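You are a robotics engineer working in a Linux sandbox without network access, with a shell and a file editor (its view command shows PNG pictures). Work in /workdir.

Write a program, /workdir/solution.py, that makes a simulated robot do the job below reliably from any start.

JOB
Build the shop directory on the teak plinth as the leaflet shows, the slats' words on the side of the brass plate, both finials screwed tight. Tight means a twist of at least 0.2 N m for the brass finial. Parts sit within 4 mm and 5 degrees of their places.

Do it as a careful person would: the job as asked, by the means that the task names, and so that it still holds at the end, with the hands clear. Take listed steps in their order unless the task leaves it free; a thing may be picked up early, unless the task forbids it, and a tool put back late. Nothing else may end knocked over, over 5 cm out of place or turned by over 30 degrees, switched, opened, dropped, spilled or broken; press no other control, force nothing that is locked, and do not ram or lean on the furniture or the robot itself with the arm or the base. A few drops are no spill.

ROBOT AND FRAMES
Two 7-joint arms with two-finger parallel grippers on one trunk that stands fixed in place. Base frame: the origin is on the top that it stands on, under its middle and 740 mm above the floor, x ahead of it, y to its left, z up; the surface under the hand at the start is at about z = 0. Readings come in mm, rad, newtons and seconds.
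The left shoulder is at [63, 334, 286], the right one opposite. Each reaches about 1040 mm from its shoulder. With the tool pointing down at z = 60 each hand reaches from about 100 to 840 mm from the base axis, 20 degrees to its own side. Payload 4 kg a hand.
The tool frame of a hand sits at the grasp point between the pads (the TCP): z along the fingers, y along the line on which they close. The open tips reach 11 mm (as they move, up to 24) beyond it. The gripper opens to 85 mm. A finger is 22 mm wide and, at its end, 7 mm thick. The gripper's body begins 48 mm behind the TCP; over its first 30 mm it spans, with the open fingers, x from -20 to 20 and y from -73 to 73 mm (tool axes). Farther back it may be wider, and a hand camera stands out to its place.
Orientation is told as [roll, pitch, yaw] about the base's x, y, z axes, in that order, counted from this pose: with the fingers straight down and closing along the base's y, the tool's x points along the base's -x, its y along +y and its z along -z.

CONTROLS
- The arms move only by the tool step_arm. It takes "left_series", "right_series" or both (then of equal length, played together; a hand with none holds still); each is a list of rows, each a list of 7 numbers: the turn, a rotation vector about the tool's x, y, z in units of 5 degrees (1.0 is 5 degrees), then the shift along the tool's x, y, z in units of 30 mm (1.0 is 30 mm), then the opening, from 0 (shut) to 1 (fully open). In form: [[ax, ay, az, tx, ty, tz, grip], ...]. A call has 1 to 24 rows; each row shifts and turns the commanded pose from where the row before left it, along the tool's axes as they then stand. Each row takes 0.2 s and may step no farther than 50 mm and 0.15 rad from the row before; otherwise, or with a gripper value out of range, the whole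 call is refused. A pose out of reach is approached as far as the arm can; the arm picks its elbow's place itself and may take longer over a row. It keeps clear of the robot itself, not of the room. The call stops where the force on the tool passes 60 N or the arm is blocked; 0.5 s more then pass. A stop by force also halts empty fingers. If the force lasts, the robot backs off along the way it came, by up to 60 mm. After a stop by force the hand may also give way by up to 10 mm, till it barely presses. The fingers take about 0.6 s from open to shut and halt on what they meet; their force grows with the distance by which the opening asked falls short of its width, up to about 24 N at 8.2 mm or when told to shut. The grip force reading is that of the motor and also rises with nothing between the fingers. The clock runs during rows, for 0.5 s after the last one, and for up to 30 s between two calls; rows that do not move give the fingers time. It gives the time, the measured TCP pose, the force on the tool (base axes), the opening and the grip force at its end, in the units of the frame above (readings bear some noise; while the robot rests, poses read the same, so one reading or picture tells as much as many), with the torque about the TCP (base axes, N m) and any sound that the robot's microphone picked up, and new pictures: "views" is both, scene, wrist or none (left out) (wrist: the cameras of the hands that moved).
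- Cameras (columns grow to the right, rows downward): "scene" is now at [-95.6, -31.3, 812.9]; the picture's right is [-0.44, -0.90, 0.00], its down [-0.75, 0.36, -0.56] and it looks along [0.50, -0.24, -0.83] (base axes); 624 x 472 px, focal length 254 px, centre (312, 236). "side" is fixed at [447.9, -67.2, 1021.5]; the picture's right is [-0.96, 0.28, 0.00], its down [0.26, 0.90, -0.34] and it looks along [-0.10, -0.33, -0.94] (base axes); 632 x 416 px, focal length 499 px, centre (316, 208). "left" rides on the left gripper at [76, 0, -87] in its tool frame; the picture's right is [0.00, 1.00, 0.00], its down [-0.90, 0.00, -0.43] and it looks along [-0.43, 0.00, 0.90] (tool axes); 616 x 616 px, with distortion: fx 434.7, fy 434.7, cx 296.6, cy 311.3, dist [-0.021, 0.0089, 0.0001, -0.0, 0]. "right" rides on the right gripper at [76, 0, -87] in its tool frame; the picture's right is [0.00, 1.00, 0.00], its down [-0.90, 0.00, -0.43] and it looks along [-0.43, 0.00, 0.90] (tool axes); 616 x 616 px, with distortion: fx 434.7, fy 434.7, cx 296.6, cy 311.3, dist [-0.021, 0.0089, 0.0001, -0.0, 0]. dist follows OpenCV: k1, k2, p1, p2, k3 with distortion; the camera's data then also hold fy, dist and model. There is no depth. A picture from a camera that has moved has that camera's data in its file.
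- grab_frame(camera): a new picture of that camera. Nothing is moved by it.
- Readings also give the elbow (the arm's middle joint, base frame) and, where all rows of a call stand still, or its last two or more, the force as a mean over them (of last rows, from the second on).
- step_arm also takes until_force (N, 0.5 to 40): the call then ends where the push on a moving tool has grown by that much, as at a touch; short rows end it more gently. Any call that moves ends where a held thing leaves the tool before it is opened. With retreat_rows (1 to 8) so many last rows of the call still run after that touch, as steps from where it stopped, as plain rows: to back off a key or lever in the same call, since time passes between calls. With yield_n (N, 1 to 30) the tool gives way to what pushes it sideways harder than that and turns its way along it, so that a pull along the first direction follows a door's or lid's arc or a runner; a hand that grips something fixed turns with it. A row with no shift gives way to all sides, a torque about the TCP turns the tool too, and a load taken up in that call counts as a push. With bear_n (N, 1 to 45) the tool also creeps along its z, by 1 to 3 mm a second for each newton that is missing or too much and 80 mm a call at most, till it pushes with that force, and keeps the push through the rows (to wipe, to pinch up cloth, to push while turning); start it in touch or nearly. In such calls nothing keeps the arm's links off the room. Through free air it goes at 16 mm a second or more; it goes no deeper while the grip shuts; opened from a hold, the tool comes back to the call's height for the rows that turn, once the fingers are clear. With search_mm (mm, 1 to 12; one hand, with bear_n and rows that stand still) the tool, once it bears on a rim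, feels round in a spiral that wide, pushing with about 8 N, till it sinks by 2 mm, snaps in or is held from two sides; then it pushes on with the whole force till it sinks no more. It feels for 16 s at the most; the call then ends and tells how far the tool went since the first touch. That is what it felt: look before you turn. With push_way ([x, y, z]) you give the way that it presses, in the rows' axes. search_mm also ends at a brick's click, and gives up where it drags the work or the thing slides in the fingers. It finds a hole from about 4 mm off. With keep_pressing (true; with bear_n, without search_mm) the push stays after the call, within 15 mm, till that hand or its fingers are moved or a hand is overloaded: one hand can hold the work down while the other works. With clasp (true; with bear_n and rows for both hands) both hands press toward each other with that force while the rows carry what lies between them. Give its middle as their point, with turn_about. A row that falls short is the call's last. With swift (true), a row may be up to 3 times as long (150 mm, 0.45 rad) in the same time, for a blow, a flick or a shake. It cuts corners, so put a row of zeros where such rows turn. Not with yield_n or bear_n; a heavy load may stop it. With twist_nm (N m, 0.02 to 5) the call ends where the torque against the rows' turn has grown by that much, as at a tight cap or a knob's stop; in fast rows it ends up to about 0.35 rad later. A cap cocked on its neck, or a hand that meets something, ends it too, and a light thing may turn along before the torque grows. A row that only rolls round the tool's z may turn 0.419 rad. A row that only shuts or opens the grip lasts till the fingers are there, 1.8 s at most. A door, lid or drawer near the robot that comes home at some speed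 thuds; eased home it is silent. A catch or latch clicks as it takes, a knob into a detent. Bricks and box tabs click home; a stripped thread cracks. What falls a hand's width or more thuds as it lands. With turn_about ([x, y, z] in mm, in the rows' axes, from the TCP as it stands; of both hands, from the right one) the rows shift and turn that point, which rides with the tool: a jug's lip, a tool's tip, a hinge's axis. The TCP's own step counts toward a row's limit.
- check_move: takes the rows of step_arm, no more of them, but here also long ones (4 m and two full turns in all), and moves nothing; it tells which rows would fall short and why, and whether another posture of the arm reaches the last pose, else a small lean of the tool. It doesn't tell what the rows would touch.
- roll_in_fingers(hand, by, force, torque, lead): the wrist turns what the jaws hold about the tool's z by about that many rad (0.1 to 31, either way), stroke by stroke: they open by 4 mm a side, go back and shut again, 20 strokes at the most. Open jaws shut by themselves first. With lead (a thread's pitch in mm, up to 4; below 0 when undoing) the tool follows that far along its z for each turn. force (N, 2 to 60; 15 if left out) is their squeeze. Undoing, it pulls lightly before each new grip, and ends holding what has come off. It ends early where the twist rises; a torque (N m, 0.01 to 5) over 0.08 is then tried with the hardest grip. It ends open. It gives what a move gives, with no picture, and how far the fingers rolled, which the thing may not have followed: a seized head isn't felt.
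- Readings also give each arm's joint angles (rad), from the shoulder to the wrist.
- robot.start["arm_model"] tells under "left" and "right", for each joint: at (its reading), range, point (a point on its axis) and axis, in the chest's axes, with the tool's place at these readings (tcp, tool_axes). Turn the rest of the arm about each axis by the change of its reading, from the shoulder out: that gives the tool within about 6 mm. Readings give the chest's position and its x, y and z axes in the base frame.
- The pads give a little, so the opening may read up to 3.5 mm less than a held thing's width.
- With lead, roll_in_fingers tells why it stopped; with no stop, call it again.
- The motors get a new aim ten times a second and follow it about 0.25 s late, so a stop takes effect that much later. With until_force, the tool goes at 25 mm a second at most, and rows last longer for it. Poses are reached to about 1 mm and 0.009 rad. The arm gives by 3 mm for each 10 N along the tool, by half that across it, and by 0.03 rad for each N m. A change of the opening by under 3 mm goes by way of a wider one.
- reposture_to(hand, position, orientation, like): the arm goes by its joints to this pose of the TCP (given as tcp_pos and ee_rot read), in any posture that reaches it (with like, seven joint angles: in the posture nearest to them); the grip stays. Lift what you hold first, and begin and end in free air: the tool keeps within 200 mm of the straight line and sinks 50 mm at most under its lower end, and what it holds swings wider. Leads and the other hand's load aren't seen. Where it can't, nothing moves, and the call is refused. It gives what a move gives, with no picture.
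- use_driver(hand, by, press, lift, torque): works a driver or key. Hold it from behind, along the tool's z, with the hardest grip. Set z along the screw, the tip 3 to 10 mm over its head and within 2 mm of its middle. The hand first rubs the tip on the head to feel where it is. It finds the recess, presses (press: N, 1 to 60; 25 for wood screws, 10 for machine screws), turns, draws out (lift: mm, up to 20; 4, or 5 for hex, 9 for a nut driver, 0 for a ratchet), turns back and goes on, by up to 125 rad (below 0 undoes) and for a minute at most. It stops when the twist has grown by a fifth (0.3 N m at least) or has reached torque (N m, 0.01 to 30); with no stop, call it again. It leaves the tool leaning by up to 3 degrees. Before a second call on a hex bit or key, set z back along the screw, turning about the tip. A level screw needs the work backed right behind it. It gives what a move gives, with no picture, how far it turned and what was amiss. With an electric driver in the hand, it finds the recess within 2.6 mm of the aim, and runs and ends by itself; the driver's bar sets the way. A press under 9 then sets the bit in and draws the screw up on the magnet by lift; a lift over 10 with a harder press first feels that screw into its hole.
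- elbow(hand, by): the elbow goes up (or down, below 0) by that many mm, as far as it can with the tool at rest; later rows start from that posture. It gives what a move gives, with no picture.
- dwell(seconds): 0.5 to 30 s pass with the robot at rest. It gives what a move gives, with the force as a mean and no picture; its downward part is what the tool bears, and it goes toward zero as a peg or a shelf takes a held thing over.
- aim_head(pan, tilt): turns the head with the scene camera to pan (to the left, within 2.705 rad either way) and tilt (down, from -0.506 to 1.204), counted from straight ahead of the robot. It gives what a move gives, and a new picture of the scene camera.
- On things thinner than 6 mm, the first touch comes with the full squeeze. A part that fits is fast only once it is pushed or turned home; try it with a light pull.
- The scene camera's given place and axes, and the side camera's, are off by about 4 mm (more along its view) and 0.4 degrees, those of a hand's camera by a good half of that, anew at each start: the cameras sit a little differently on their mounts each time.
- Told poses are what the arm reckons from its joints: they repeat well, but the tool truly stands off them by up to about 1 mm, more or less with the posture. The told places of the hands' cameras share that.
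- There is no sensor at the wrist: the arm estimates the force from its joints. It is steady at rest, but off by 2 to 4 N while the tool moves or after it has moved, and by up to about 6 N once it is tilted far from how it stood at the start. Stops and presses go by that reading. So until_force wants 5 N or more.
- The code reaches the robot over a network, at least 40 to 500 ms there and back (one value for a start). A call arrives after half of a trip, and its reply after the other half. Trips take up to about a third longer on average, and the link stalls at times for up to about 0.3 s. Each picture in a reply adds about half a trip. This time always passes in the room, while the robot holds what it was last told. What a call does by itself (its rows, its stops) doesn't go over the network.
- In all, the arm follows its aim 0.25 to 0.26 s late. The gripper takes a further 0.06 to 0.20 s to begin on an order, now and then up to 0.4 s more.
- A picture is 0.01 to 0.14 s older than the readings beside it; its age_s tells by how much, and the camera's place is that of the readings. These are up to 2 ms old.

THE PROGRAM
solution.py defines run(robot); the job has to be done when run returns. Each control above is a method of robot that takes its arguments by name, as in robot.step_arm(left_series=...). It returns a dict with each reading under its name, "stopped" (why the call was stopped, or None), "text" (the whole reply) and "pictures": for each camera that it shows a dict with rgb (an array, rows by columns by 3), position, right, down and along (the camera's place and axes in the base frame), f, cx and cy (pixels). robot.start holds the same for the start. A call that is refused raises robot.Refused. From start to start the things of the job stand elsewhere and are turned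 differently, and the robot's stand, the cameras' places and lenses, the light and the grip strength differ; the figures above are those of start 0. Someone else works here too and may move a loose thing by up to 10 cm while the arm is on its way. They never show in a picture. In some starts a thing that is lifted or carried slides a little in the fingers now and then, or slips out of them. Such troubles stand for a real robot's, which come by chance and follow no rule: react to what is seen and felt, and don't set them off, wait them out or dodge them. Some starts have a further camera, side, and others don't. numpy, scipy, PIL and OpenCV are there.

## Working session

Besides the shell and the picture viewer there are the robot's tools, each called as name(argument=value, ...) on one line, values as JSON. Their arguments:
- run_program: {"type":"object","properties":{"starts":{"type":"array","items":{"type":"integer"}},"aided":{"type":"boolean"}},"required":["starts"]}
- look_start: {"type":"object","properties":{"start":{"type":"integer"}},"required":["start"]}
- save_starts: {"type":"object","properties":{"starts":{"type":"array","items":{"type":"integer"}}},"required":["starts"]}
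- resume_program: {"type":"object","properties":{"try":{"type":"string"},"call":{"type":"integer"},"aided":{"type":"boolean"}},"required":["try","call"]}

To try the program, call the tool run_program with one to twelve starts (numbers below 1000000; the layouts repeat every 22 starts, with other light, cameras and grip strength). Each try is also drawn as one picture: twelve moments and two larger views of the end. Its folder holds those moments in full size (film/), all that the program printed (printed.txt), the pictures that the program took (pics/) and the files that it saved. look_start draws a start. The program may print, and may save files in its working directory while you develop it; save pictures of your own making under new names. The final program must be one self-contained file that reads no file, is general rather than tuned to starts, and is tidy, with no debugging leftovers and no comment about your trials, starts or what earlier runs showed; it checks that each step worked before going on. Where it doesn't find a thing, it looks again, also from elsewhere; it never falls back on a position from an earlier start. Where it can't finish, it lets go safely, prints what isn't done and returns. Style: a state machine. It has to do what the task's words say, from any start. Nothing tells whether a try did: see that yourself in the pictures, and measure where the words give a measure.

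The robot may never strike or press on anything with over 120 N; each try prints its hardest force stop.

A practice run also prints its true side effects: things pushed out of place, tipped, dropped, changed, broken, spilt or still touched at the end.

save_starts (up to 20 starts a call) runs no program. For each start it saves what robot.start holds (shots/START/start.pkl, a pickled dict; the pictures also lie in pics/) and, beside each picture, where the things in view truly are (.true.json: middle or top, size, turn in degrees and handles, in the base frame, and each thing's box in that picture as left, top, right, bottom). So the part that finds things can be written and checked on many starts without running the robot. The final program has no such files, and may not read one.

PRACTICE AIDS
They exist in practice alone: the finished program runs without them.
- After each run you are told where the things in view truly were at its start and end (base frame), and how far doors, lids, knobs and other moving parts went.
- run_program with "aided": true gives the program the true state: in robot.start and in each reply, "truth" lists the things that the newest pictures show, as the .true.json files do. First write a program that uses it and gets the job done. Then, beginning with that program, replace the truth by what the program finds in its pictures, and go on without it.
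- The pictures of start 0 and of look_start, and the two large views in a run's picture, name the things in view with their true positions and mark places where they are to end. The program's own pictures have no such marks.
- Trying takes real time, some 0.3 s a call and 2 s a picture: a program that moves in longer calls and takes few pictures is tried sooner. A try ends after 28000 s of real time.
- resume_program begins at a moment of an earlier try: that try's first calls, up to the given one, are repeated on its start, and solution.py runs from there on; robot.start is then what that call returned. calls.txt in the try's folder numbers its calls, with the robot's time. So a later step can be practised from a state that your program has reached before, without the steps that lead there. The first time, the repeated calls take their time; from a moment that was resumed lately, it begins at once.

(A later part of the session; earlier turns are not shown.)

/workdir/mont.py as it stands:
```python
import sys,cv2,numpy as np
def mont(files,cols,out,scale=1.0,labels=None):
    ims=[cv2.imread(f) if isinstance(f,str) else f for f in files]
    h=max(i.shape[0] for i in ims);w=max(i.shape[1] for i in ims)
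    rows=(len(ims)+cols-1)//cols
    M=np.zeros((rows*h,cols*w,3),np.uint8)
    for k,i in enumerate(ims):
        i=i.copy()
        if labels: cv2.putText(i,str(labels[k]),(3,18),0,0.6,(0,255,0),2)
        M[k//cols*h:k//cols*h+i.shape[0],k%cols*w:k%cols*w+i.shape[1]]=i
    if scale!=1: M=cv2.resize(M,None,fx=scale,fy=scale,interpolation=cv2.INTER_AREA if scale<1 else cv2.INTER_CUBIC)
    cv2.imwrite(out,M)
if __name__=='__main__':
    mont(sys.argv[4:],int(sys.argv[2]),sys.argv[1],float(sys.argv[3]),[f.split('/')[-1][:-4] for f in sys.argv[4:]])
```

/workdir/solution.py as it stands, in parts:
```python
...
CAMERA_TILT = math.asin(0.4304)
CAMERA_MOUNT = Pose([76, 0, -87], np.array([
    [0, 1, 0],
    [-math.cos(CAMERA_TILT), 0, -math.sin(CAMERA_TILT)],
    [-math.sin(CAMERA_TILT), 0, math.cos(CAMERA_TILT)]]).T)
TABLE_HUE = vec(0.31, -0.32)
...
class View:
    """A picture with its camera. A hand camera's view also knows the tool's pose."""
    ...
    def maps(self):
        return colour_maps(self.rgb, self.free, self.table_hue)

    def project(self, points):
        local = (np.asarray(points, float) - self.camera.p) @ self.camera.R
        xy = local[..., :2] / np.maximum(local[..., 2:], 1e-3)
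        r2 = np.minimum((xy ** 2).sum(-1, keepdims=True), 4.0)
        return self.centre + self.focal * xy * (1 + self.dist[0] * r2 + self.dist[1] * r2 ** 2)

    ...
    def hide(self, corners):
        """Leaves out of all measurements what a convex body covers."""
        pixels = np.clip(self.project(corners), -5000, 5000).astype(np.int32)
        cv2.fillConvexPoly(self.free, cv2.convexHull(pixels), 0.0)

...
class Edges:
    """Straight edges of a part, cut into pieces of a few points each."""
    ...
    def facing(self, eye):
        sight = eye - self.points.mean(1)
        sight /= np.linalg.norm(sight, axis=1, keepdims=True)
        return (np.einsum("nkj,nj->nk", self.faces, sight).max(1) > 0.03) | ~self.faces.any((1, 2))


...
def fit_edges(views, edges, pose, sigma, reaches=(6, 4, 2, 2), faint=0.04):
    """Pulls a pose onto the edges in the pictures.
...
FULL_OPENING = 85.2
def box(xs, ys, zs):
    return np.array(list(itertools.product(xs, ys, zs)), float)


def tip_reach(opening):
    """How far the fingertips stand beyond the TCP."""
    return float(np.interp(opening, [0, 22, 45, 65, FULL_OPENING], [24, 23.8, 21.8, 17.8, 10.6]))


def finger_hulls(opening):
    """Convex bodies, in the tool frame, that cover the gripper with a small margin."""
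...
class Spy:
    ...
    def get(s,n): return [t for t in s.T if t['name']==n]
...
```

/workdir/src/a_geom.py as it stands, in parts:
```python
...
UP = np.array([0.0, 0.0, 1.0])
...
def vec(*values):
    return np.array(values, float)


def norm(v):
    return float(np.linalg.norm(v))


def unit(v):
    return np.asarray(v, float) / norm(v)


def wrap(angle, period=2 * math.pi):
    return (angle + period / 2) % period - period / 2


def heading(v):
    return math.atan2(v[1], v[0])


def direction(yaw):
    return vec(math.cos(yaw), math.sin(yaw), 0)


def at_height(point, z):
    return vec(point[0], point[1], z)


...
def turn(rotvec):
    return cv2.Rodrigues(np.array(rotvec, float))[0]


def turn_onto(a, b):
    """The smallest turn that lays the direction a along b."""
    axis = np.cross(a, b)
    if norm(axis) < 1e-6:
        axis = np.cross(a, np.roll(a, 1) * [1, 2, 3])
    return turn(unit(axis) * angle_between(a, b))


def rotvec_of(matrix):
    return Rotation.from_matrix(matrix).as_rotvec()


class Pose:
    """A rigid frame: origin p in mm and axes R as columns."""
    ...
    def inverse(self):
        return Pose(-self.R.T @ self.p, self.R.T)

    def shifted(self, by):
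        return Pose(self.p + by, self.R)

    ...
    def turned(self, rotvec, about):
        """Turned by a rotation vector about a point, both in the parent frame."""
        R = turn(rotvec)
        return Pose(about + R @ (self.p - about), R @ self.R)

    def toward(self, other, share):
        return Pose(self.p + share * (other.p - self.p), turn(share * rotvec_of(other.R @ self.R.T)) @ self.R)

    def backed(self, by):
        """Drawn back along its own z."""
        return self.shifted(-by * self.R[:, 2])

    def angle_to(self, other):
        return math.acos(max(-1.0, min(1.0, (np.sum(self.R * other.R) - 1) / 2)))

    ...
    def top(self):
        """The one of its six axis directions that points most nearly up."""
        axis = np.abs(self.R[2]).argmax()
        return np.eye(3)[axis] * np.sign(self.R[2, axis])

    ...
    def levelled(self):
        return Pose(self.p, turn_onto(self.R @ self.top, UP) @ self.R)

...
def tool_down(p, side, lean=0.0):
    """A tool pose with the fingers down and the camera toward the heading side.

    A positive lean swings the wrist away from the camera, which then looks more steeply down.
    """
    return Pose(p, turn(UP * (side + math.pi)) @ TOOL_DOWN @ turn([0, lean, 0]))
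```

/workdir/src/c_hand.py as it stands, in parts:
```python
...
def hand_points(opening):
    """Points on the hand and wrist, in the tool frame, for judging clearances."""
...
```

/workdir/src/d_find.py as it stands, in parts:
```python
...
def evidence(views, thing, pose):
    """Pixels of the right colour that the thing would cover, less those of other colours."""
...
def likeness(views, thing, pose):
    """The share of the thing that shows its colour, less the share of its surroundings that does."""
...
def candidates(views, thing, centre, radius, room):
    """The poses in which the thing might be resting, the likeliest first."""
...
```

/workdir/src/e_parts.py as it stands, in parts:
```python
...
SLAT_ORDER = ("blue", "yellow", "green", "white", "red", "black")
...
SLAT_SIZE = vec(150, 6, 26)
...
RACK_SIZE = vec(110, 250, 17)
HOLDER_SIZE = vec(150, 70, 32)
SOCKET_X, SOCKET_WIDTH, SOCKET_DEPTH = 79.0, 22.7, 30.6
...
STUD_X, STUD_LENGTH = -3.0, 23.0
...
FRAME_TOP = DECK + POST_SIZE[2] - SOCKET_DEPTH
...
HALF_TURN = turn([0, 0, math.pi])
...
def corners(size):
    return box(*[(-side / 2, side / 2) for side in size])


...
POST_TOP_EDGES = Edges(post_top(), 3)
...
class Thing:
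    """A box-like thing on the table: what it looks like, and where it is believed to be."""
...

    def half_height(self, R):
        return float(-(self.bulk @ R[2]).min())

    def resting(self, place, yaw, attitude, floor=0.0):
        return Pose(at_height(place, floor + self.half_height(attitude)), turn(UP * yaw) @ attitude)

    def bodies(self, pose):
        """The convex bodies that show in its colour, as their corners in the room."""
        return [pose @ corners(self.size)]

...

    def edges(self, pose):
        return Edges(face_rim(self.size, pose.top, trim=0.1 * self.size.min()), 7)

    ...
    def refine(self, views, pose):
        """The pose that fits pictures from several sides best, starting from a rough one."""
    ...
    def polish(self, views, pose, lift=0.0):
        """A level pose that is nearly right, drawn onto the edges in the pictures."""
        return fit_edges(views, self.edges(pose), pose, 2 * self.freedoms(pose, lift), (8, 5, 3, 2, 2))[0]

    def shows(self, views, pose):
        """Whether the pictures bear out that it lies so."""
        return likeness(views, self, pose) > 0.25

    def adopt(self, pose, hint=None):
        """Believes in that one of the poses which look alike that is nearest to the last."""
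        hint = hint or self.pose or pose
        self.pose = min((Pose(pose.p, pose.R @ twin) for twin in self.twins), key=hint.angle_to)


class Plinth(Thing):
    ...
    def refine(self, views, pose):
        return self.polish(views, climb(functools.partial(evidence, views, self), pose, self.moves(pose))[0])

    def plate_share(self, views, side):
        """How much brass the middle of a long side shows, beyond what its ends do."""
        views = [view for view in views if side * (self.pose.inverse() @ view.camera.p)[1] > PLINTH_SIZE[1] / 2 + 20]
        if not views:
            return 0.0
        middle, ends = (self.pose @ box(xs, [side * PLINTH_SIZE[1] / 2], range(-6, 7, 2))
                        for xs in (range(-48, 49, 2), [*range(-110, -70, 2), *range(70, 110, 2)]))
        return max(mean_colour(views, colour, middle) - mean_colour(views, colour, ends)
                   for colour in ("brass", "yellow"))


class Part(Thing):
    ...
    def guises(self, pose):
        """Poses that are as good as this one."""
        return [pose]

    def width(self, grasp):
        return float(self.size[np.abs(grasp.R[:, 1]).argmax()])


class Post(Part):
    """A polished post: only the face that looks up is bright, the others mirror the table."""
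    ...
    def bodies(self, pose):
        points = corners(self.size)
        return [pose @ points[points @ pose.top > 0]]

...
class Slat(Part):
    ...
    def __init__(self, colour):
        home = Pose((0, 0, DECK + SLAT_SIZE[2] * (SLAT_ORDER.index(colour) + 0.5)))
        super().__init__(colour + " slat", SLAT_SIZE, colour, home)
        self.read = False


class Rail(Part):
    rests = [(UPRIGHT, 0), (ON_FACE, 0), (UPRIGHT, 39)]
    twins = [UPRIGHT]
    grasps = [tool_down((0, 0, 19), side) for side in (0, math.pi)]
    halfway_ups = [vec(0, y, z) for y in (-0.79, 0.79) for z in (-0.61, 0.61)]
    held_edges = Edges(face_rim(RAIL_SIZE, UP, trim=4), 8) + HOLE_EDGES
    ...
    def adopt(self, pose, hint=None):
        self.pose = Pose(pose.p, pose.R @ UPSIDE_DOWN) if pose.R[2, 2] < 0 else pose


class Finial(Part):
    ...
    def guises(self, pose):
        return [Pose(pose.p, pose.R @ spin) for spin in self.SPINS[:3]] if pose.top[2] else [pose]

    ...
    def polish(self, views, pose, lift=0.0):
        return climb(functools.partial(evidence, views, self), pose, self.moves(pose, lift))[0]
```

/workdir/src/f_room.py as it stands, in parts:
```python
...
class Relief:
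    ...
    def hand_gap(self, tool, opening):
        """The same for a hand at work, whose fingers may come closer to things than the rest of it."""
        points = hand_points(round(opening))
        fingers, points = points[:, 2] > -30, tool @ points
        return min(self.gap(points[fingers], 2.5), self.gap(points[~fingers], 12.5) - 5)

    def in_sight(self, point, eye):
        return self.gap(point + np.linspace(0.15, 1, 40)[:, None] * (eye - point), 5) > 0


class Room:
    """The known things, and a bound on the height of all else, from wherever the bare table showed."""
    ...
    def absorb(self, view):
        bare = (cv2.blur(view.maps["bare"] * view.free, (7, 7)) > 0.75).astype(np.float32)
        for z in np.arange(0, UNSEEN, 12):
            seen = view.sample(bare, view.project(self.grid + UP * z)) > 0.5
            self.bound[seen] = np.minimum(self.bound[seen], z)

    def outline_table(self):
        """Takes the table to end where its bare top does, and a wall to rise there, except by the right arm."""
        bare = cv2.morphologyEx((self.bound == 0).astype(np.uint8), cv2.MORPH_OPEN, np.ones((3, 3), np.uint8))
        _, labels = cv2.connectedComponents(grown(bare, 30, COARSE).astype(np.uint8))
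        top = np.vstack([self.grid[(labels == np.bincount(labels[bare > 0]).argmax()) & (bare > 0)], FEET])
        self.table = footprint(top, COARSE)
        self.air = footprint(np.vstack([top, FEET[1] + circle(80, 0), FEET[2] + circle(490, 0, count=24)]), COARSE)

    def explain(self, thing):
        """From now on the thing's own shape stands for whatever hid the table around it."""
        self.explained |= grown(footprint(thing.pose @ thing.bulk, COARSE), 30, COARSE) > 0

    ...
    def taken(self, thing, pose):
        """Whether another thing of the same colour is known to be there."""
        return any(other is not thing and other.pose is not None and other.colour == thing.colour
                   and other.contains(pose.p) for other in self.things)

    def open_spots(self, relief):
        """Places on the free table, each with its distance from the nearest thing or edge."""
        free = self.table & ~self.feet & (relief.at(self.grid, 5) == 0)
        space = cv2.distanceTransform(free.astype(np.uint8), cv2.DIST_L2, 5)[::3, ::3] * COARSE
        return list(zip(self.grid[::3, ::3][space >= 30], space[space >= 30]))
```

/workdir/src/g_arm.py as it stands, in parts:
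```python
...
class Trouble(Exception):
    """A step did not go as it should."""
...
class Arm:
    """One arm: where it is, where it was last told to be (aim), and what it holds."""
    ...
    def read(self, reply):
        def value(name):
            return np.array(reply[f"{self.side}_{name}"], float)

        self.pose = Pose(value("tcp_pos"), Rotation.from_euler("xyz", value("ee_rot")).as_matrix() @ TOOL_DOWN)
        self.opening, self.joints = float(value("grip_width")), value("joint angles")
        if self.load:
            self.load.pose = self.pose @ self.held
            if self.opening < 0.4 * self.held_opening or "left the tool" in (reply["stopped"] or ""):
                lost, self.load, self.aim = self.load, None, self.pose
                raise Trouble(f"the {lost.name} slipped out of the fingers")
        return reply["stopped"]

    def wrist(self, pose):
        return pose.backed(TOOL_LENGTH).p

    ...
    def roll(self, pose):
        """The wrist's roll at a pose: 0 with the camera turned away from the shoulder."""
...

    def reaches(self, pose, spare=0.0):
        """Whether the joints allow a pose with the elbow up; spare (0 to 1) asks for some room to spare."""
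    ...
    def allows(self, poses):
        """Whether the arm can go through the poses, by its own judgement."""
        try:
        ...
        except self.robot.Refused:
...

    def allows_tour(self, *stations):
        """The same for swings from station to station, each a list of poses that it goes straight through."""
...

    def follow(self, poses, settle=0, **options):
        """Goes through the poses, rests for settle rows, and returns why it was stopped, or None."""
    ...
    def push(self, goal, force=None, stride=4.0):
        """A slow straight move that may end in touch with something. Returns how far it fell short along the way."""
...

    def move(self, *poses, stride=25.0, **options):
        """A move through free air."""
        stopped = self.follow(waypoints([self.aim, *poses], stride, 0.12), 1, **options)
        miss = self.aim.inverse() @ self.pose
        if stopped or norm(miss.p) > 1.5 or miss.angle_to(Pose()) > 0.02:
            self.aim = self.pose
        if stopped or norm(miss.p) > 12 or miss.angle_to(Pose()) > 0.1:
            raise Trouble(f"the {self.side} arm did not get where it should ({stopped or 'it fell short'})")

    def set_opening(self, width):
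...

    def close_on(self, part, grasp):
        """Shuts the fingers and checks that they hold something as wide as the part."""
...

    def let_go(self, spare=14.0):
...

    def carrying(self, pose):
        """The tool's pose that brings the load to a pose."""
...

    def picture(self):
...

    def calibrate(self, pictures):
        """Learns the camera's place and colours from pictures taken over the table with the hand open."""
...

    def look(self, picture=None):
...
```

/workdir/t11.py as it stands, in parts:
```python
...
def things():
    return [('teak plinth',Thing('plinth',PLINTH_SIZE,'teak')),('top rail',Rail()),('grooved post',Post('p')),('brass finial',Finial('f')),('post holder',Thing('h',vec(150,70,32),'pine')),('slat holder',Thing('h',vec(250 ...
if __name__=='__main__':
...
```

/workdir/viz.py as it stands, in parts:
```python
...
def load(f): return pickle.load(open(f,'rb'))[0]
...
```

```bash
cd /workdir; python - <<'E'
s=open('src/g_arm.py').read()
s=s.replace('''        if stopped or norm(miss.p) > 1.5 or miss.angle_to(Pose()) > 0.02:
            self.aim = self.pose
''','''        self.aim = self.aim.toward(self.pose, 1.0 if norm(miss.p) > 1.5 else 0.3)
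''')
s=s.replace('''                lost, self.load, self.aim = self.load, None, self.pose
''','''                lost, self.load, self.aim = self.load, None, self.pose
                lost.pose = Pose(at_height(lost.pose.p, 15), lost.pose.R)
''')
open('src/g_arm.py','w').write(s)
s=open('src/e_parts.py').read()
s=s.replace('''    def edges(self, pose):
        return Edges(face_rim''','''    def focus(self, pose):
        """The point to look at."""
        return np.vstack(self.bodies(pose)).mean(0)

    def viewing(self, pose, bearing):
        """Two sides to look at it from, the slant and the distance."""
        return (bearing - 0.95, bearing + 0.95), 0.45, 140 + 0.7 * np.ptp(self.bodies(pose)[0], axis=0).max()

    def edges(self, pose):
        return Edges(face_rim''',1)
s=s.replace('''    def plate_share(''','''    def viewing(self, pose, bearing):
        return (pose.yaw - math.pi / 2, pose.yaw + math.pi / 2), 0.5, 330

    def plate_share(''',1)
s=s.replace('''        self.read = False
''','''        self.read = False

    def viewing(self, pose, bearing):
        if not pose.top[2]:
            return super().viewing(pose, bearing)
        front = heading(-pose.R[:, 1])
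        return (front - 0.6, front + 0.6), 0.65, 250
''',1)
open('src/e_parts.py','w').write(s)
E
cat > src/h_work.py <<'E'


# ---------------------------------------------------------------- looking and handling

PARKS = {"left": (-55, 200, 400), "right": (-45, 430, 380)}
SURVEY_BEARINGS = {"left": (-65,), "right": (60, 22, -16, -55, -95)}
TABLE_MIDDLE, TABLE_RADIUS = vec(280, -330, 0), 680.0
APPROACH, LIFT = 60.0, 40.0
MOST_LEAN = math.radians(55)


def viewpoint(point, side, slant, distance):
    """The tool's pose that shows a point from a side; with a negative slant the hand is on the point's side of it."""
    tool = tool_down((0, 0, 0), side + math.pi * (slant < 0), CAMERA_TILT - slant - 0.1)
    eye = point + distance * (math.sin(abs(slant)) * direction(side) + math.cos(slant) * UP)
    return tool.shifted(eye - tool @ CAMERA_MOUNT.p)


def approach_opening(part, grasp, pose):
    return part.width(grasp) + (18 if pose.tilt < 0.05 else 26)


def loose_grasps(part, relief):
    """All grasps across the part as it lies that leave the hand room, each with a cost and the part's pose."""
    long = np.eye(3)[part.size.argmax()]
    offsets = (0, -20, 20, -42, 42, -56, 56) if part.size.max() > 100 else (0,)
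    for pose, axis, sign in itertools.product(part.guises(part.pose), np.flatnonzero(part.size < 50), (1, -1)):
        across, down = sign * np.eye(3)[axis], -pose.R[2]
        if abs(across @ down) > 0.75:
            continue
        for lean, offset, depth in itertools.product((0, -0.35, 0.35, -0.66, 0.66, -0.91, 0.91), offsets, (10, 4, 0)):
            along = turn(across * lean) @ unit(down - across * (across @ down))
            grasp = Pose(long * offset, np.column_stack([np.cross(across, along), across, along]))
            grasp = grasp.backed(tip_reach(part.width(grasp)) - depth)
            rise = max(0.0, 0.8 - relief.hand_gap(pose @ grasp, part.width(grasp))) / (along @ down)
            grasp = grasp.backed(rise)
            x, _, z = (grasp.inverse() @ part.bulk).T
            bitten = tip_reach(part.width(grasp)) - z[np.abs(x) < 18].min(initial=100)
            fouls = (z < -44) & (np.abs(x) < 26) | (z < -76) & (x > -57) & (x < 104)
            if (rise < 9 and bitten > 3.5 and not fouls.any() and (pose @ grasp).lean < MOST_LEAN
                    and relief.hand_gap(pose @ grasp, approach_opening(part, grasp, pose)) > 0.3
                    and relief.hand_gap((pose @ grasp).backed(APPROACH), FULL_OPENING) > 0):
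                yield abs(offset) + 60 * abs(lean) + 3 * (10 - depth + rise), pose, grasp


class Workplace:
    """The two arms at the table, and what they know of it."""

    def __init__(self, robot):
        self.robot = robot
        self.left, self.right = self.arms = Arm(robot, "left"), Arm(robot, "right")
        self.plinth = Plinth()
        self.rack, self.holder = Thing("slat rack", RACK_SIZE, "pine"), Thing("post holder", HOLDER_SIZE, "pine")
        self.posts = [Post("first post", -1), Post("second post", 1)]
        self.slats = [Slat(colour) for colour in SLAT_ORDER]
        self.rail = Rail()
        self.finials = [Finial("first finial", -1), Finial("second finial", 1)]
        self.parts = [*self.posts, *self.slats, self.rail, *self.finials]
        self.room = Room([self.plinth, self.rack, self.holder, *self.parts])

    # Travelling

    def station(self, arm, degrees, radius, z, lean=0.0):
        bearing = math.radians(degrees)
        return tool_down(at_height(arm.shoulder + radius * direction(bearing), z), bearing, lean)

    def go(self, arm, goal):
        """Takes a hand to a pose, over all that stands in the way. Returns whether there was such a way."""
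        route = arm.route(goal, self.room.relief(without=[arm.load]))
        if route is None or not arm.allows([*route[1::4], goal]):
            return False
        arm.move(*route[1:], stride=30 if arm.load else 40)
        return True

    def travel(self, arm, goal):
        if not (self.go(arm, goal) or self.go(arm, self.station(arm, *PARKS[arm.side])) and self.go(arm, goal)):
            raise Trouble(f"the {arm.side} arm finds no way to {np.round(goal.p)}")

    def park(self, arm):
        park = self.station(arm, *PARKS[arm.side])
        if norm(arm.pose.p - park.p) > 20:
            self.travel(arm, park)

    def make_way_for(self, arm):
        self.park(self.left if arm is self.right else self.right)

    def nearer_arms(self, point):
        return [self.right, self.left] if self.right.reaches(tool_down(at_height(point, 40), heading(
            point - self.right.shoulder)), 1) or point[1] < -350 else [self.left, self.right]

    # Looking

    def survey(self):
        """Views of the whole table from high up."""
        views = []
        for arm in self.arms:
            pictures = []
            if arm.mount is not None:
                self.make_way_for(arm)
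            arm.set_opening(FULL_OPENING)
            for degrees in SURVEY_BEARINGS[arm.side]:
                if self.go(arm, self.station(arm, degrees, 340, 450, 0.6)):
                    pictures.append(arm.picture())
            if arm.mount is None:
                arm.calibrate(pictures)
            views += [arm.look(picture) for picture in pictures]
            self.park(arm)
        for view in views:
            self.room.absorb(view)
        self.room.outline_table()
        return views

    def look_at(self, thing, point, side, slant, distance, spread=math.pi, shun=None):
        """A view of a point from as nearly the given side, slant and distance as can be had, or None."""
        relief, sights, hand = self.room.relief(), self.room.relief(without=[thing]), hand_points(85)
        arms, refusals = self.nearer_arms(point), 0
        options = itertools.product((0, 1), np.arange(-9, 9) * 0.35, (slant, slant - 0.2, -min(slant, 0.5)),
                                    (1, 1.25, 1.6))
        for index, aside, tip, scale in sorted(options, key=lambda o: (
                3 * o[0] + abs(o[1]) + 0.5 * (o[2] != slant) + 0.3 * (o[2] < 0) + 1.5 * o[3])):
            if abs(aside) > spread or shun is not None and abs(wrap(side + aside - shun)) < 1.0:
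                continue
            arm, tool = arms[index], viewpoint(point, side + aside, tip, scale * distance)
            if (arm.reaches(tool, 0.5) and relief.gap(tool @ hand, 17.5) > 20 and refusals < 12
                    and sights.in_sight(point, tool @ CAMERA_MOUNT.p)):
                self.make_way_for(arm)
                arm.set_opening(FULL_OPENING)
                if self.go(arm, tool):
                    view = arm.look()
                    self.room.absorb(view)
                    return view
                refusals += 1
        return None

    def close_views(self, thing, pose):
        point, views = thing.focus(pose), []
        sides, slant, distance = thing.viewing(pose, heading(point - self.nearer_arms(point)[0].shoulder))
        for side in sides:
            shun = heading(views[0].camera.p - point) if views else None
            views += filter(None, [self.look_at(thing, point, side, slant, distance, shun=shun)])
        return views

    def best_fit(self, views, thing, guess):
        """The pose near a guess that the pictures bear out best, or None."""
        pose = thing.refine(views, guess)
        if not (thing.shows(views, pose) and norm(pose.p - guess.p) < 12 and likeness(views, thing, pose) > 0.5):
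            fits = [pose] + [thing.refine(views, seed)
                             for seed in candidates(views, thing, guess.p, 170, self.room)[:4]]
            fits = [fit for fit in fits if thing.shows(views, fit) and not self.room.taken(thing, fit)]
            pose = max(fits, key=lambda fit: evidence(views, thing, fit) * likeness(views, thing, fit), default=None)
        return pose

    def sight(self, thing, guess):
        """Looks closely for a thing near a guess. Returns the views that showed it, or None."""
        for _ in range(3):
            views = self.close_views(thing, guess)
            pose = self.best_fit(views, thing, guess) if views else None
            if pose is None:
                return None
            thing.adopt(pose)
            if norm(thing.focus(pose) - thing.focus(guess)) < 50:
                self.room.explain(thing)
                return views
            guess = thing.pose
        return None

    def locate(self, thing, *guesses):
        """Finds a thing where it is expected, or else anywhere on the table. Returns the views that showed it."""
        def surveyed():
            yield from candidates(self.survey(), thing, TABLE_MIDDLE, TABLE_RADIUS, self.room)[:4]

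        for guess in itertools.chain(filter(None, [*guesses, thing.pose]), surveyed()):
            views = self.sight(thing, guess)
            if views:
                return views
        thing.pose = None
        raise Trouble(f"the {thing.name} is nowhere to be seen")

    def take_stock(self):
        """Surveys the table and notes roughly where each thing is."""
        views = self.survey()
        stores = {**dict.fromkeys(self.posts, self.holder), **dict.fromkeys(self.slats, self.rack)}
        for thing in self.room.things:
            store = stores.get(thing)
            found = store and store.pose and candidates(views, thing, store.pose.p, store.size.max() / 2, self.room)
            for pose in (found or candidates(views, thing, TABLE_MIDDLE, TABLE_RADIUS, self.room))[:1]:
                thing.adopt(pose, self.plinth.pose)
                self.room.explain(thing)

    # Planning

    def fitting_grasps(self, part, pose, relief, spare):
        """The grasps with which the right hand could take the part from a pose to its home, the best first."""
        arm, plans = self.right, []
        for rank, grasp in enumerate(part.grasps if pose.R[2, 2] > 0.985 else []):
            tool = pose @ grasp
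            if (all(arm.reaches(way, spare) for way in (tool, tool.backed(APPROACH), tool.shifted(UP * LIFT)))
                    and relief.hand_gap(tool, approach_opening(part, grasp, pose)) > 0.3
                    and relief.hand_gap(tool.backed(APPROACH), FULL_OPENING) > 0):
                homes = [home for home in part.homes() if arm.reaches(self.plinth.pose @ home @ grasp)]
                for home in sorted(homes, key=lambda home: abs(arm.roll(self.plinth.pose @ home @ grasp)))[:1]:
                    rolls = abs(arm.roll(tool)) + abs(arm.roll(self.plinth.pose @ home @ grasp))
                    plans.append((part.grasp_cost(rank) + 0.2 * rolls, grasp, home))
        return [(grasp, home) for _, grasp, home in sorted(plans, key=lambda plan: plan[0])]

    def plan_fitting(self, part):
        """A grasp and a home pose for fitting the part straight from where it is, or None."""
        self.make_way_for(self.right)
        for grasp, home in self.fitting_grasps(part, part.pose, self.room.relief(without=[part]), 0)[:6]:
            tool, end = part.pose @ grasp, self.plinth.pose @ home @ grasp
            if self.right.allows_tour([tool.backed(APPROACH), tool, tool.shifted(UP * LIFT)],
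                                      [Pose(at_height(end.p, max(end.p[2] + 40, 260)), end.R), end]):
                return grasp, home
        return None

    def resting_places(self, arm, part, grasp, ups, relief, start):
        """Where an arm could set down a part that it has by a grasp, with one of the ups pointing up."""
        attitudes = [turn_onto(up, UP) for up in ups if Pose(R=turn_onto(up, UP) @ grasp.R).lean < MOST_LEAN]
        other = self.left if arm is self.right else self.right
        parked = self.station(other, *PARKS[other.side]).p
        spots = sorted(self.room.open_spots(relief), key=lambda spot: (
            0.3 * norm(spot[0] - start) + 0.2 * norm(spot[0] - self.plinth.pose.p) - 2 * min(spot[1], 110)))
        for (spot, _), attitude in itertools.product(spots, attitudes):
            poses = [part.resting(spot, k * math.pi / 8, attitude) for k in range(16)]
            poses = [pose for pose in poses if arm.reaches(pose @ grasp, 1) and relief.gap(pose @ part.bulk, 25) > -1]
            for pose in sorted(poses, key=lambda pose: abs(arm.roll(pose @ grasp))):
                tool = pose @ grasp
                if (norm((spot - parked)[:2]) > 170 and arm.reaches(tool.backed(APPROACH), 1)
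                        and relief.hand_gap(tool, part.width(grasp) + 14) > 1
                        and relief.gap(tool @ hand_points(50), 25) > -1
                        and relief.gap(tool.backed(APPROACH) @ hand_points(85), 25) > 0
                        and (pose.R[2, 2] < 0.99 or self.fitting_grasps(part, pose, relief, 1))):
                    yield pose
                    break

    def picks(self, part, relief):
        """The ways in which either arm could pick the part up, the easiest first."""
        options = [(cost + 12 * abs(arm.roll(pose @ grasp)) + 80 * rank, arm, pose, grasp)
                   for cost, pose, grasp in loose_grasps(part, relief)
                   for rank, arm in enumerate(self.nearer_arms(pose.p))
                   if arm.reaches(pose @ grasp) and arm.reaches((pose @ grasp).backed(APPROACH))]
        return [option[1:] for option in sorted(options, key=lambda option: option[0])]

    def can_pick(self, arm, tool, *then):
        self.make_way_for(arm)
        return arm.allows_tour([tool.backed(APPROACH), tool, tool.shifted(UP * LIFT)], *then)

    # Handling

    def pick(self, arm, part, grasp):
        """Takes a last look from above the part, takes hold of it and lifts it."""
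        self.make_way_for(arm)
        arm.set_opening(FULL_OPENING)
        self.travel(arm, (part.pose @ grasp).backed(APPROACH))
        views = [arm.look()]
        pose = part.polish(views, part.pose) if part.pose.tilt < 0.05 else part.pose
        if norm(pose.p - part.pose.p) > 6 or likeness(views, part, pose) < 0.12:
            raise Trouble(f"the {part.name} is no longer where it was")
        part.pose = pose
        arm.set_opening(approach_opening(part, grasp, pose))
        arm.move((pose @ grasp).backed(30))
        if arm.push(pose @ grasp, force=14, stride=5) > 3:
            raise Trouble(f"the fingers met something on their way to the {part.name}")
        arm.close_on(part, grasp)
        arm.move(arm.aim.shifted(UP * LIFT), stride=10)

    def put_down(self, arm, pose):
        part, tool = arm.load, arm.carrying(pose)
        self.travel(arm, tool.shifted(UP * 20))
        arm.push(tool.shifted(-UP), force=12)
        arm.let_go()
        arm.move(arm.aim.backed(APPROACH), stride=12)
        part.pose = part.resting(pose.p, 0, Pose(R=pose.R).levelled().R)

    def set_aside(self, arm):
        """Puts down what an arm holds: upright if it can, else as it is held."""
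        part, grasp = arm.load, arm.held.inverse()
        relief = self.room.relief(without=[part])
        for up in (UP, part.pose.top):
            for pose in itertools.islice(self.resting_places(arm, part, grasp, [up], relief, arm.pose.p), 8):
                if arm.allows_tour([(pose @ grasp).shifted(UP * LIFT), pose @ grasp]):
                    return self.put_down(arm, pose)
        raise Trouble(f"there is no room to put the {part.name} down")

    def relay(self, part, ups):
        """Moves a part with one hand so that one of the ups points up. Returns whether there was a way."""
        relief, start, refusals = self.room.relief(without=[part]), part.pose, 0
        for arm, pose, grasp in self.picks(part, relief):
            places = (place for place in self.resting_places(arm, part, grasp, ups, relief, start.p)
                      if norm(place.p - start.p) > 60 or place.R[2] @ start.R[2] < 0.99)
            for place in itertools.islice(places, 4):
                if refusals > 40 or not self.can_pick(arm, pose @ grasp):
                    refusals += 1
                    break
                if self.can_pick(arm, pose @ grasp, [(place @ grasp).shifted(UP * LIFT), place @ grasp]):
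                    part.pose = pose
                    self.pick(arm, part, grasp)
                    self.put_down(arm, place)
                    return True
                refusals += 1
        return False

    def meetings(self, giver, taker, gives, takes, slat, relief):
        """Poses in the air at which both arms could hold a slat, their hands forming a V."""
        attitude = turn_onto(-unit(gives.R[:, 2] + takes.R[:, 2]), UP)
        options = []
        for place, yaw in itertools.product(box(range(160, 460, 40), range(-260, 60, 40), (110, 170, 230)), range(24)):
            pose = Pose(place, turn(UP * yaw * math.pi / 12) @ attitude)
            hands = (giver, pose @ gives), (taker, pose @ takes)
            apart = unit(giver.wrist(pose @ gives) - taker.wrist(pose @ takes)) @ unit(giver.shoulder - taker.shoulder)
            if apart > 0.5 and relief.gap(pose @ slat.bulk, 25) > 30 and all(
                    arm.reaches(way, 1) and relief.gap(way @ hand_points(50), 25) > 20
                    for arm, tool in hands for way in (tool, tool.backed(APPROACH))):
                rolls = max(abs(arm.roll(tool)) for arm, tool in hands)
                options.append((rolls - 2 * apart + place[2] / 200 + norm(place - slat.pose.p) / 400, pose))
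        return [pose for _, pose in sorted(options, key=lambda option: option[0])]

    def hand_over(self, slat):
        """Stands up a slat that lies on a face, by passing it from hand to hand. Returns whether there was a way."""
        relief = self.room.relief(without=[slat])
        picks = [(arm, grasp) for arm, _, grasp in self.picks(slat, relief)
                 if abs(grasp.R[2, 1]) > 0.9 and abs(grasp.R[1, 2]) > 0.9 and grasp.p[0] * grasp.R[0, 0] > 30]
        for giver, gives in picks[:12]:
            taker = self.left if giver is self.right else self.right
            takes = tool_down((-46 * np.sign(gives.p[0]), 0, 23), math.pi * (gives.p[0] > 0))
            if not self.can_pick(giver, slat.pose @ gives):
                continue
            for meeting in self.meetings(giver, taker, gives, takes, slat, relief)[:30:3]:
                if (self.can_pick(giver, slat.pose @ gives, [meeting @ gives, (meeting @ gives).backed(APPROACH)])
                        and taker.allows_tour([(meeting @ takes).backed(APPROACH), meeting @ takes])):
                    self.pick(giver, slat, gives)
                    self.travel(giver, meeting @ gives)
                    taker.set_opening(46)
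                    self.room.things.remove(slat)
                    try:
                        self.travel(taker, (meeting @ takes).backed(APPROACH))
                    finally:
                        self.room.things.append(slat)
                    taker.move(meeting @ takes, stride=8, until_force=14)
                    taker.close_on(slat, takes)
                    giver.let_go()
                    giver.move(giver.aim.backed(APPROACH), stride=12)
                    taker.follow([], 1)
                    self.room.things.remove(slat)
                    try:
                        self.park(giver)
                    finally:
                        self.room.things.append(slat)
                    self.set_aside(taker)
                    return True
        return False
E
cat > src/i_job.py <<'E'


# ---------------------------------------------------------------- the job

MOST_TROUBLES, MOST_REGRASPS = 8, 10
FINIAL_TORQUE, THREAD_LEAD = 0.3, 1.0


class State(enum.Enum):
    TAKE_STOCK, FIND_PLINTH, CHOOSE, LOCATE, PLAN, REGRASP, FIT, SCREW, RECOVER, LEAVE, DONE = range(11)


class Job(Workplace):
    """The state machine: each state's method does one step and returns the next state."""

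    def __init__(self, robot):
        super().__init__(robot)
        self.part = self.plan = None
        self.stock_taken = False
        self.troubles = self.regrasps = 0

    def run(self):
        state = State.TAKE_STOCK
        while state is not State.DONE:
            try:
                state = getattr(self, "on_" + state.name.lower())()
            except (Trouble, self.robot.Refused) as trouble:
                print(f"Trouble: {trouble}.")
                self.troubles += 1
                state = State.RECOVER if self.troubles <= MOST_TROUBLES else State.LEAVE

    def on_take_stock(self):
        self.take_stock()
        self.stock_taken = True
        return State.FIND_PLINTH

    def on_find_plinth(self):
        views = self.locate(self.plinth)
        if not any(part.fitted for part in self.parts):
            front, back = (self.plinth.plate_share(views, side) for side in (-1, 1))
            if abs(front - back) < 0.15:
                raise Trouble("the brass plate does not show")
            if back > front:
                self.plinth.pose = self.plinth.pose @ Pose(R=HALF_TURN)
        self.move_fitted_parts()
        return State.CHOOSE

    def on_choose(self):
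        part = next((part for part in self.parts if not part.fitted), None)
        if part is not self.part:
            self.part, self.troubles, self.regrasps = part, 0, 0
            if part is self.posts[0] and all(post.pose for post in self.posts):
                part.pose, self.posts[1].pose = sorted((post.pose for post in self.posts),
                                                       key=lambda pose: norm(pose.p - self.right.shoulder))
        return State.LOCATE if part else State.LEAVE

    def on_locate(self):
        part, home = self.part, self.plinth.pose @ self.part.home
        by_home = part.pose and 15 < norm(part.pose.p - home.p) and norm((part.pose.p - home.p)[:2]) < 40
        self.locate(part, home if by_home else None)
        if isinstance(part, Finial) and norm(part.pose.p - home.p) < 10:
            return State.SCREW
        if not self.at_home(part):
            return State.PLAN
        part.fitted = True
        print(f"The {part.name} is in place.")
        return State.CHOOSE

    def on_plan(self):
        part = self.part
        self.plan = self.plan_fitting(part)
        if self.plan and isinstance(part, Slat) and not part.read:
            self.read_words(part)
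            return State.PLAN
        return State.FIT if self.plan else State.REGRASP

    def on_regrasp(self):
        part = self.part
        self.regrasps += 1
        if self.regrasps > MOST_REGRASPS:
            return State.LEAVE
        if not (self.relay(part, [UP]) or isinstance(part, Slat) and self.hand_over(part)
                or self.relay(part, part.halfway_ups) or self.relay(part, [part.pose.top])):
            raise Trouble(f"no hand can get at the {part.name}")
        return State.LOCATE

    def on_fit(self):
        part, (grasp, home) = self.part, self.plan
        self.pick(self.right, part, grasp)
        fit = {Post: self.fit_post, Slat: self.fit_slat, Rail: self.fit_rail, Finial: self.fit_finial}[type(part)]
        return fit(part, home)

    def on_screw(self):
        arm, finial = self.right, self.part
        stud = self.plinth.pose @ finial.home.p
        for _ in range(8):
            arm.move(Pose(at_height(stud, arm.aim.p[2]), arm.aim.R))
            arm.load = None
            stopped = arm.read(self.robot.roll_in_fingers(hand=arm.side, by=31, force=15, torque=FINIAL_TORQUE,
                                                          lead=THREAD_LEAD))
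            arm.aim, arm.grip = arm.pose, arm.opening / FULL_OPENING
            if stopped:
                break
        arm.move(arm.aim.backed(APPROACH))
        if "torque asked for" not in (stopped or ""):
            raise Trouble(f"the {finial.name} did not screw on ({stopped})")
        finial.fitted, finial.pose = True, self.plinth.pose @ finial.home
        print(f"The {finial.name} is tight.")
        return State.CHOOSE

    def on_recover(self):
        for arm in self.arms:
            self.free_hand(arm)
        for slat in self.slats:
            slat.read = False
        return State.FIND_PLINTH if self.stock_taken else State.TAKE_STOCK

    def on_leave(self):
        for step, arm in itertools.product((self.free_hand, self.park), self.arms):
            try:
                step(arm)
            except (Trouble, self.robot.Refused) as trouble:
                print(f"Trouble while leaving: {trouble}.")
        missing = [part.name for part in self.parts if not part.fitted]
        print(f"Not done: {', '.join(missing)}." if missing else "The directory is built.")
        return State.DONE

    # Steps shared by the states

    def move_fitted_parts(self):
        for part in self.parts:
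            if part.fitted:
                part.pose = self.plinth.pose @ part.home

    def at_home(self, part):
        pose = self.plinth.pose.inverse() @ part.pose
        return any(norm(pose.p - home.p) < 3.5 and pose.angle_to(home) < 0.08 for home in part.homes())

    def free_hand(self, arm):
        """Draws a hand back from whatever it was doing, and puts down what it holds."""
        if arm.load:
            arm.move(arm.aim.shifted(UP * 10), stride=10)
            self.set_aside(arm)
        elif self.room.relief().gap(arm.pose @ hand_points(85), 17.5) < 20:
            arm.set_opening(min(max(arm.opening, 20), FULL_OPENING))
            arm.move(arm.aim.backed(40), stride=12)

    def read_words(self, slat):
        self.look_at(slat, slat.pose.p, heading(-slat.pose.R[:, 1]), 0.9, 220, spread=0.8)
        slat.read = True

    def measure_load(self, view):
        """Corrects how the right hand is believed to hold its load, which may slide or swing between the pads."""
        arm = self.right
        across = np.abs(arm.held.R[1]) > 0.9
        sigma = np.r_[np.where(across, 0.3, 2.0), np.where(across, 0.03, 0.004)]
        pose, share = fit_edges([view], arm.load.held_edges, view.tool @ arm.held, sigma, (10, 6, 3, 2, 2))
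        arm.held = view.tool.inverse() @ pose
        view.hide(pose @ corners(arm.load.size + 2))
        return share

    def measure_plinth(self, view):
        pose, share = fit_edges([view], self.plinth.edges(None), self.plinth.pose, (2, 2, 0.5, 0, 0, 0.01))
        if share < 0.3:
            raise Trouble("the plinth is no longer where it was")
        self.plinth.pose = pose

    def let_go_at_home(self, part, home, clear):
        arm = self.right
        arm.let_go()
        part.pose = self.plinth.pose @ home
        arm.move(Pose(at_height(arm.aim.p, clear), arm.aim.R), stride=15)
        return State.LOCATE

    def fit_post(self, post, home):
        arm = self.right
        for miss in ((0, 0), (0, 0), (1.5, 0), (-1.5, 0), (0, 1.5), (0, -1.5)):
            mouth = arm.carrying(self.plinth.pose @ home).shifted(UP * (SOCKET_DEPTH + 3.5))
            to_camera = unit(at_height(mouth.R[:, 0], 0))
            aside = mouth.shifted(-9 * to_camera)
            if norm(arm.aim.p - aside.p) > 30:
                self.travel(arm, aside.shifted(UP * 15))
            arm.move(aside, stride=8)
            view = arm.look()
            self.measure_load(view)
            self.measure_plinth(view)
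            seat = arm.carrying(self.plinth.pose @ home).shifted(0.5 * to_camera)
            mouth = seat.shifted(UP * (SOCKET_DEPTH + 3.5) + self.plinth.pose.R @ [*miss, 0])
            arm.move(mouth, stride=8)
            if arm.push(mouth.shifted(-UP * 9), force=15) < 2:
                if arm.push(seat.shifted(-UP * 5), force=12) < 11:
                    return self.let_go_at_home(post, home, 255)
            arm.push(mouth.shifted(UP * 2))
        raise Trouble(f"the {post.name} does not go into its socket")

    def fit_slat(self, slat, home):
        """Puts the end away from the camera in first and eases that post aside, which makes room for the other."""
        arm = self.right
        side = np.sign(arm.held.inverse().p[0])
        mouth = Pose((0, 0, FRAME_TOP + SLAT_SIZE[2] / 2))
        self.travel(arm, arm.carrying(self.plinth.pose @ mouth.shifted(UP * 32)))
        for _ in range(3):
            view = arm.look()
            self.measure_load(view)
            post = self.plinth.pose @ self.posts[int(side > 0)].home
            seen, share = fit_edges([view], POST_TOP_EDGES, post, (2, 2, 0.3, 0, 0, 0.01), (8, 5, 3, 2, 2))
            if share < 0.5:
                raise Trouble("the posts are no longer where they were")
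            frame = self.plinth.pose.shifted(seen.p - post.p)

            def tool(x, z, pitch=0.0):
                first_end = vec(-side * SLAT_SIZE[0] / 2, 0, FRAME_TOP)
                pose = mouth.turned([0, -side * pitch, 0], first_end).shifted(vec(side * x, 0, z))
                return arm.carrying(frame @ pose)

            arm.move(tool(2.5, 26, 0.055), tool(2.5, 4, 0.055), stride=8)
            arm.move(tool(2.5, -4, 0.055), tool(-1.8, -4, 0.055), tool(-1.8, -4), tool(0, -7), stride=2)
            before = arm.held
            if arm.push(tool(0, -20), force=12) < 3:
                self.measure_load(arm.look())
                if arm.held.angle_to(before) < 0.05:
                    seat = arm.carrying(frame @ home)
                    arm.push(Pose(at_height(seat.p, max(seat.p[2] - 1, 112)), seat.R), force=12, stride=5)
                    return self.let_go_at_home(slat, home, 270)
            arm.move(arm.aim.shifted(UP * 55), stride=8)
        raise Trouble(f"the {slat.name} does not go into the grooves")

    def fit_rail(self, rail, home):
        arm = self.right
        for miss in ((0, 0), (0, 0), (1.2, 0), (-1.2, 0), (0, 1.2), (0, -1.2)):
            above = arm.carrying(self.plinth.pose @ home).shifted(UP * (STUD_LENGTH + 25))
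            self.travel(arm, above)
            view = arm.look()
            self.measure_load(view)
            seat = arm.carrying(self.plinth.pose @ home)
            tips = seat.shifted(UP * (STUD_LENGTH + 3) + self.plinth.pose.R @ [*miss, 0])
            arm.move(tips, stride=8)
            if arm.push(tips.shifted(-UP * 10), force=12) < 2:
                if arm.push(seat.shifted(-UP * 3), force=10) < 6:
                    return self.let_go_at_home(rail, home, 290)
            arm.move(above, stride=8)
        raise Trouble("the top rail does not go over the studs")

    def fit_finial(self, finial, home):
        arm = self.right
        seat = arm.carrying(self.plinth.pose @ home)
        self.travel(arm, seat.shifted(UP * 35))
        arm.look()
        arm.move(seat.shifted(UP * 12), stride=8)
        arm.push(seat.shifted(UP * 2), force=6, stride=2)
        return State.SCREW


def run(robot):
    Job(robot).run()
E
python - <<'E'
s=open('/workdir/src/e_parts.py').read()
s=s.replace('''    def width(self, grasp):''','''    def grasp_cost(self, rank):
        return 0.0

    def width(self, grasp):''')
s=s.replace('''    def half_height(self, R):
        return float(np.abs(R[2]) @ self.size) / 2
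''','''    def grasp_cost(self, rank):
        return rank // 2

    def half_height(self, R):
        return float(np.abs(R[2]) @ self.size) / 2
''')
open('/workdir/src/e_parts.py','w').write(s)
E
cat > dbg.py <<'E'

# ======== development harness (not part of the final program)
import pickle,time,traceback,builtins as _b
np.set_printoptions(precision=1,suppress=True,linewidth=200)
_log=open('log.txt','w')
def log(*a): _b.print(*a,file=_log,flush=True)
def print(*a):
    log('##',SPY.n,*a)
    if not str(a[0]).startswith('The ') or 'built' in str(a[0]): _b.print(SPY.n,*a)
def show(P): return 'None' if P is None else '%s y%.1f t%.1f %s'%(P.p,math.degrees(P.yaw),math.degrees(P.tilt),''.join('%s%s'%('+' if v>0 else '-',c) for v,c in zip(P.top,'xyz') if v))
class Spy:
    def __init__(s,robot):
        s.r=robot;s.start=robot.start;s.Refused=robot.Refused;s.n=0;s.T=[];s.last=robot.start;s.pics=0
    def __getattr__(s,k):
        f=getattr(s.r,k)
        def g(**a):
            s.n+=1
            try: r=f(**a)
            except s.Refused as e: log('   REFUSED',s.n,k,str(e)[:300]);raise
            if k=='check_move':
                if 'would fall short' in r['text']: log('   no',s.n,r['text'][:170])
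                return r
            s.last=r
            if k=='grab_frame': s.T=r.get('truth') or []
            else:
                for line in r['text'].split('\n'):
                    if not line.startswith(('time_s','left_','right_','left joints','right joints','chest','head','stopped in row')): log('   TEXT',s.n,line[:160])
                if r['stopped']: log('   STOP',s.n,r['stopped'][:90])
            return r
        return g
SAVED=[]
def keep(v,**k):
    SAVED.append(dict(jpg=cv2.imencode('.png',v.rgb.astype(np.uint8))[1],cam=(v.camera.p,v.camera.R),tool=(v.tool.p,v.tool.R),focal=v.focal,centre=v.centre,dist=v.dist,table_hue=v.table_hue,n=SPY.n,truth=SPY.T,**k));v.id=len(SAVED)-1
    with open('views.pkl','ab') as f: pickle.dump(SAVED[-1],f)
    SAVED[-1]=None
def trace(cls,name,before=None,after=None):
    f=getattr(cls,name)
    def g(self,*a,**k):
        if before: before(self,*a,**k)
        r=f(self,*a,**k)
        if after: after(r,self,*a,**k)
        return r
    setattr(cls,name,g)
PP=lambda P:None if P is None else (P.p,P.R)
def _look(v,arm,*a):
    keep(v,side=arm.side,opening=arm.opening,load=arm.load and arm.load.name,held=PP(arm.held),state=JOB.state,part=JOB.part and JOB.part.name,things={t.name:PP(t.pose) for t in JOB.room.things})
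    log('   view',v.id,'call',SPY.n,arm.side,arm.pose.p,'lean%.0f roll%.0f'%(math.degrees(arm.pose.lean),math.degrees(arm.roll(arm.pose))))
trace(Arm,'look',after=_look)
def snapshot(job):
    d=dict(things={t.name:(PP(t.pose),getattr(t,'fitted',0),getattr(t,'read',0)) for t in job.room.things},room={k:getattr(job.room,k) for k in('bound','explained','table','air')},
      arms={a.side:dict(mount=PP(a.mount),hue=a.table_hue,grip=a.grip,load=a.load and a.load.name,held=PP(a.held),ho=a.held_opening,aim=PP(a.aim),shoulder=a.shoulder) for a in job.arms},part=job.part and job.part.name,n=SPY.n,state=job.state)
    d['room']['bound']=d['room']['bound'].astype(np.uint16)
    import zlib
    with open('snaps.pkl','ab') as f: pickle.dump(zlib.compress(pickle.dumps(d)),f)
for _s in State:
    if _s.name!='DONE':
        def _st(job,n=_s.name):
            job.state=n;log('== %s call %d t=%.0f cpu=%.0f %s'%(n,SPY.n,SPY.last['time_s'],time.process_time(),job.part.name if job.part else ''))
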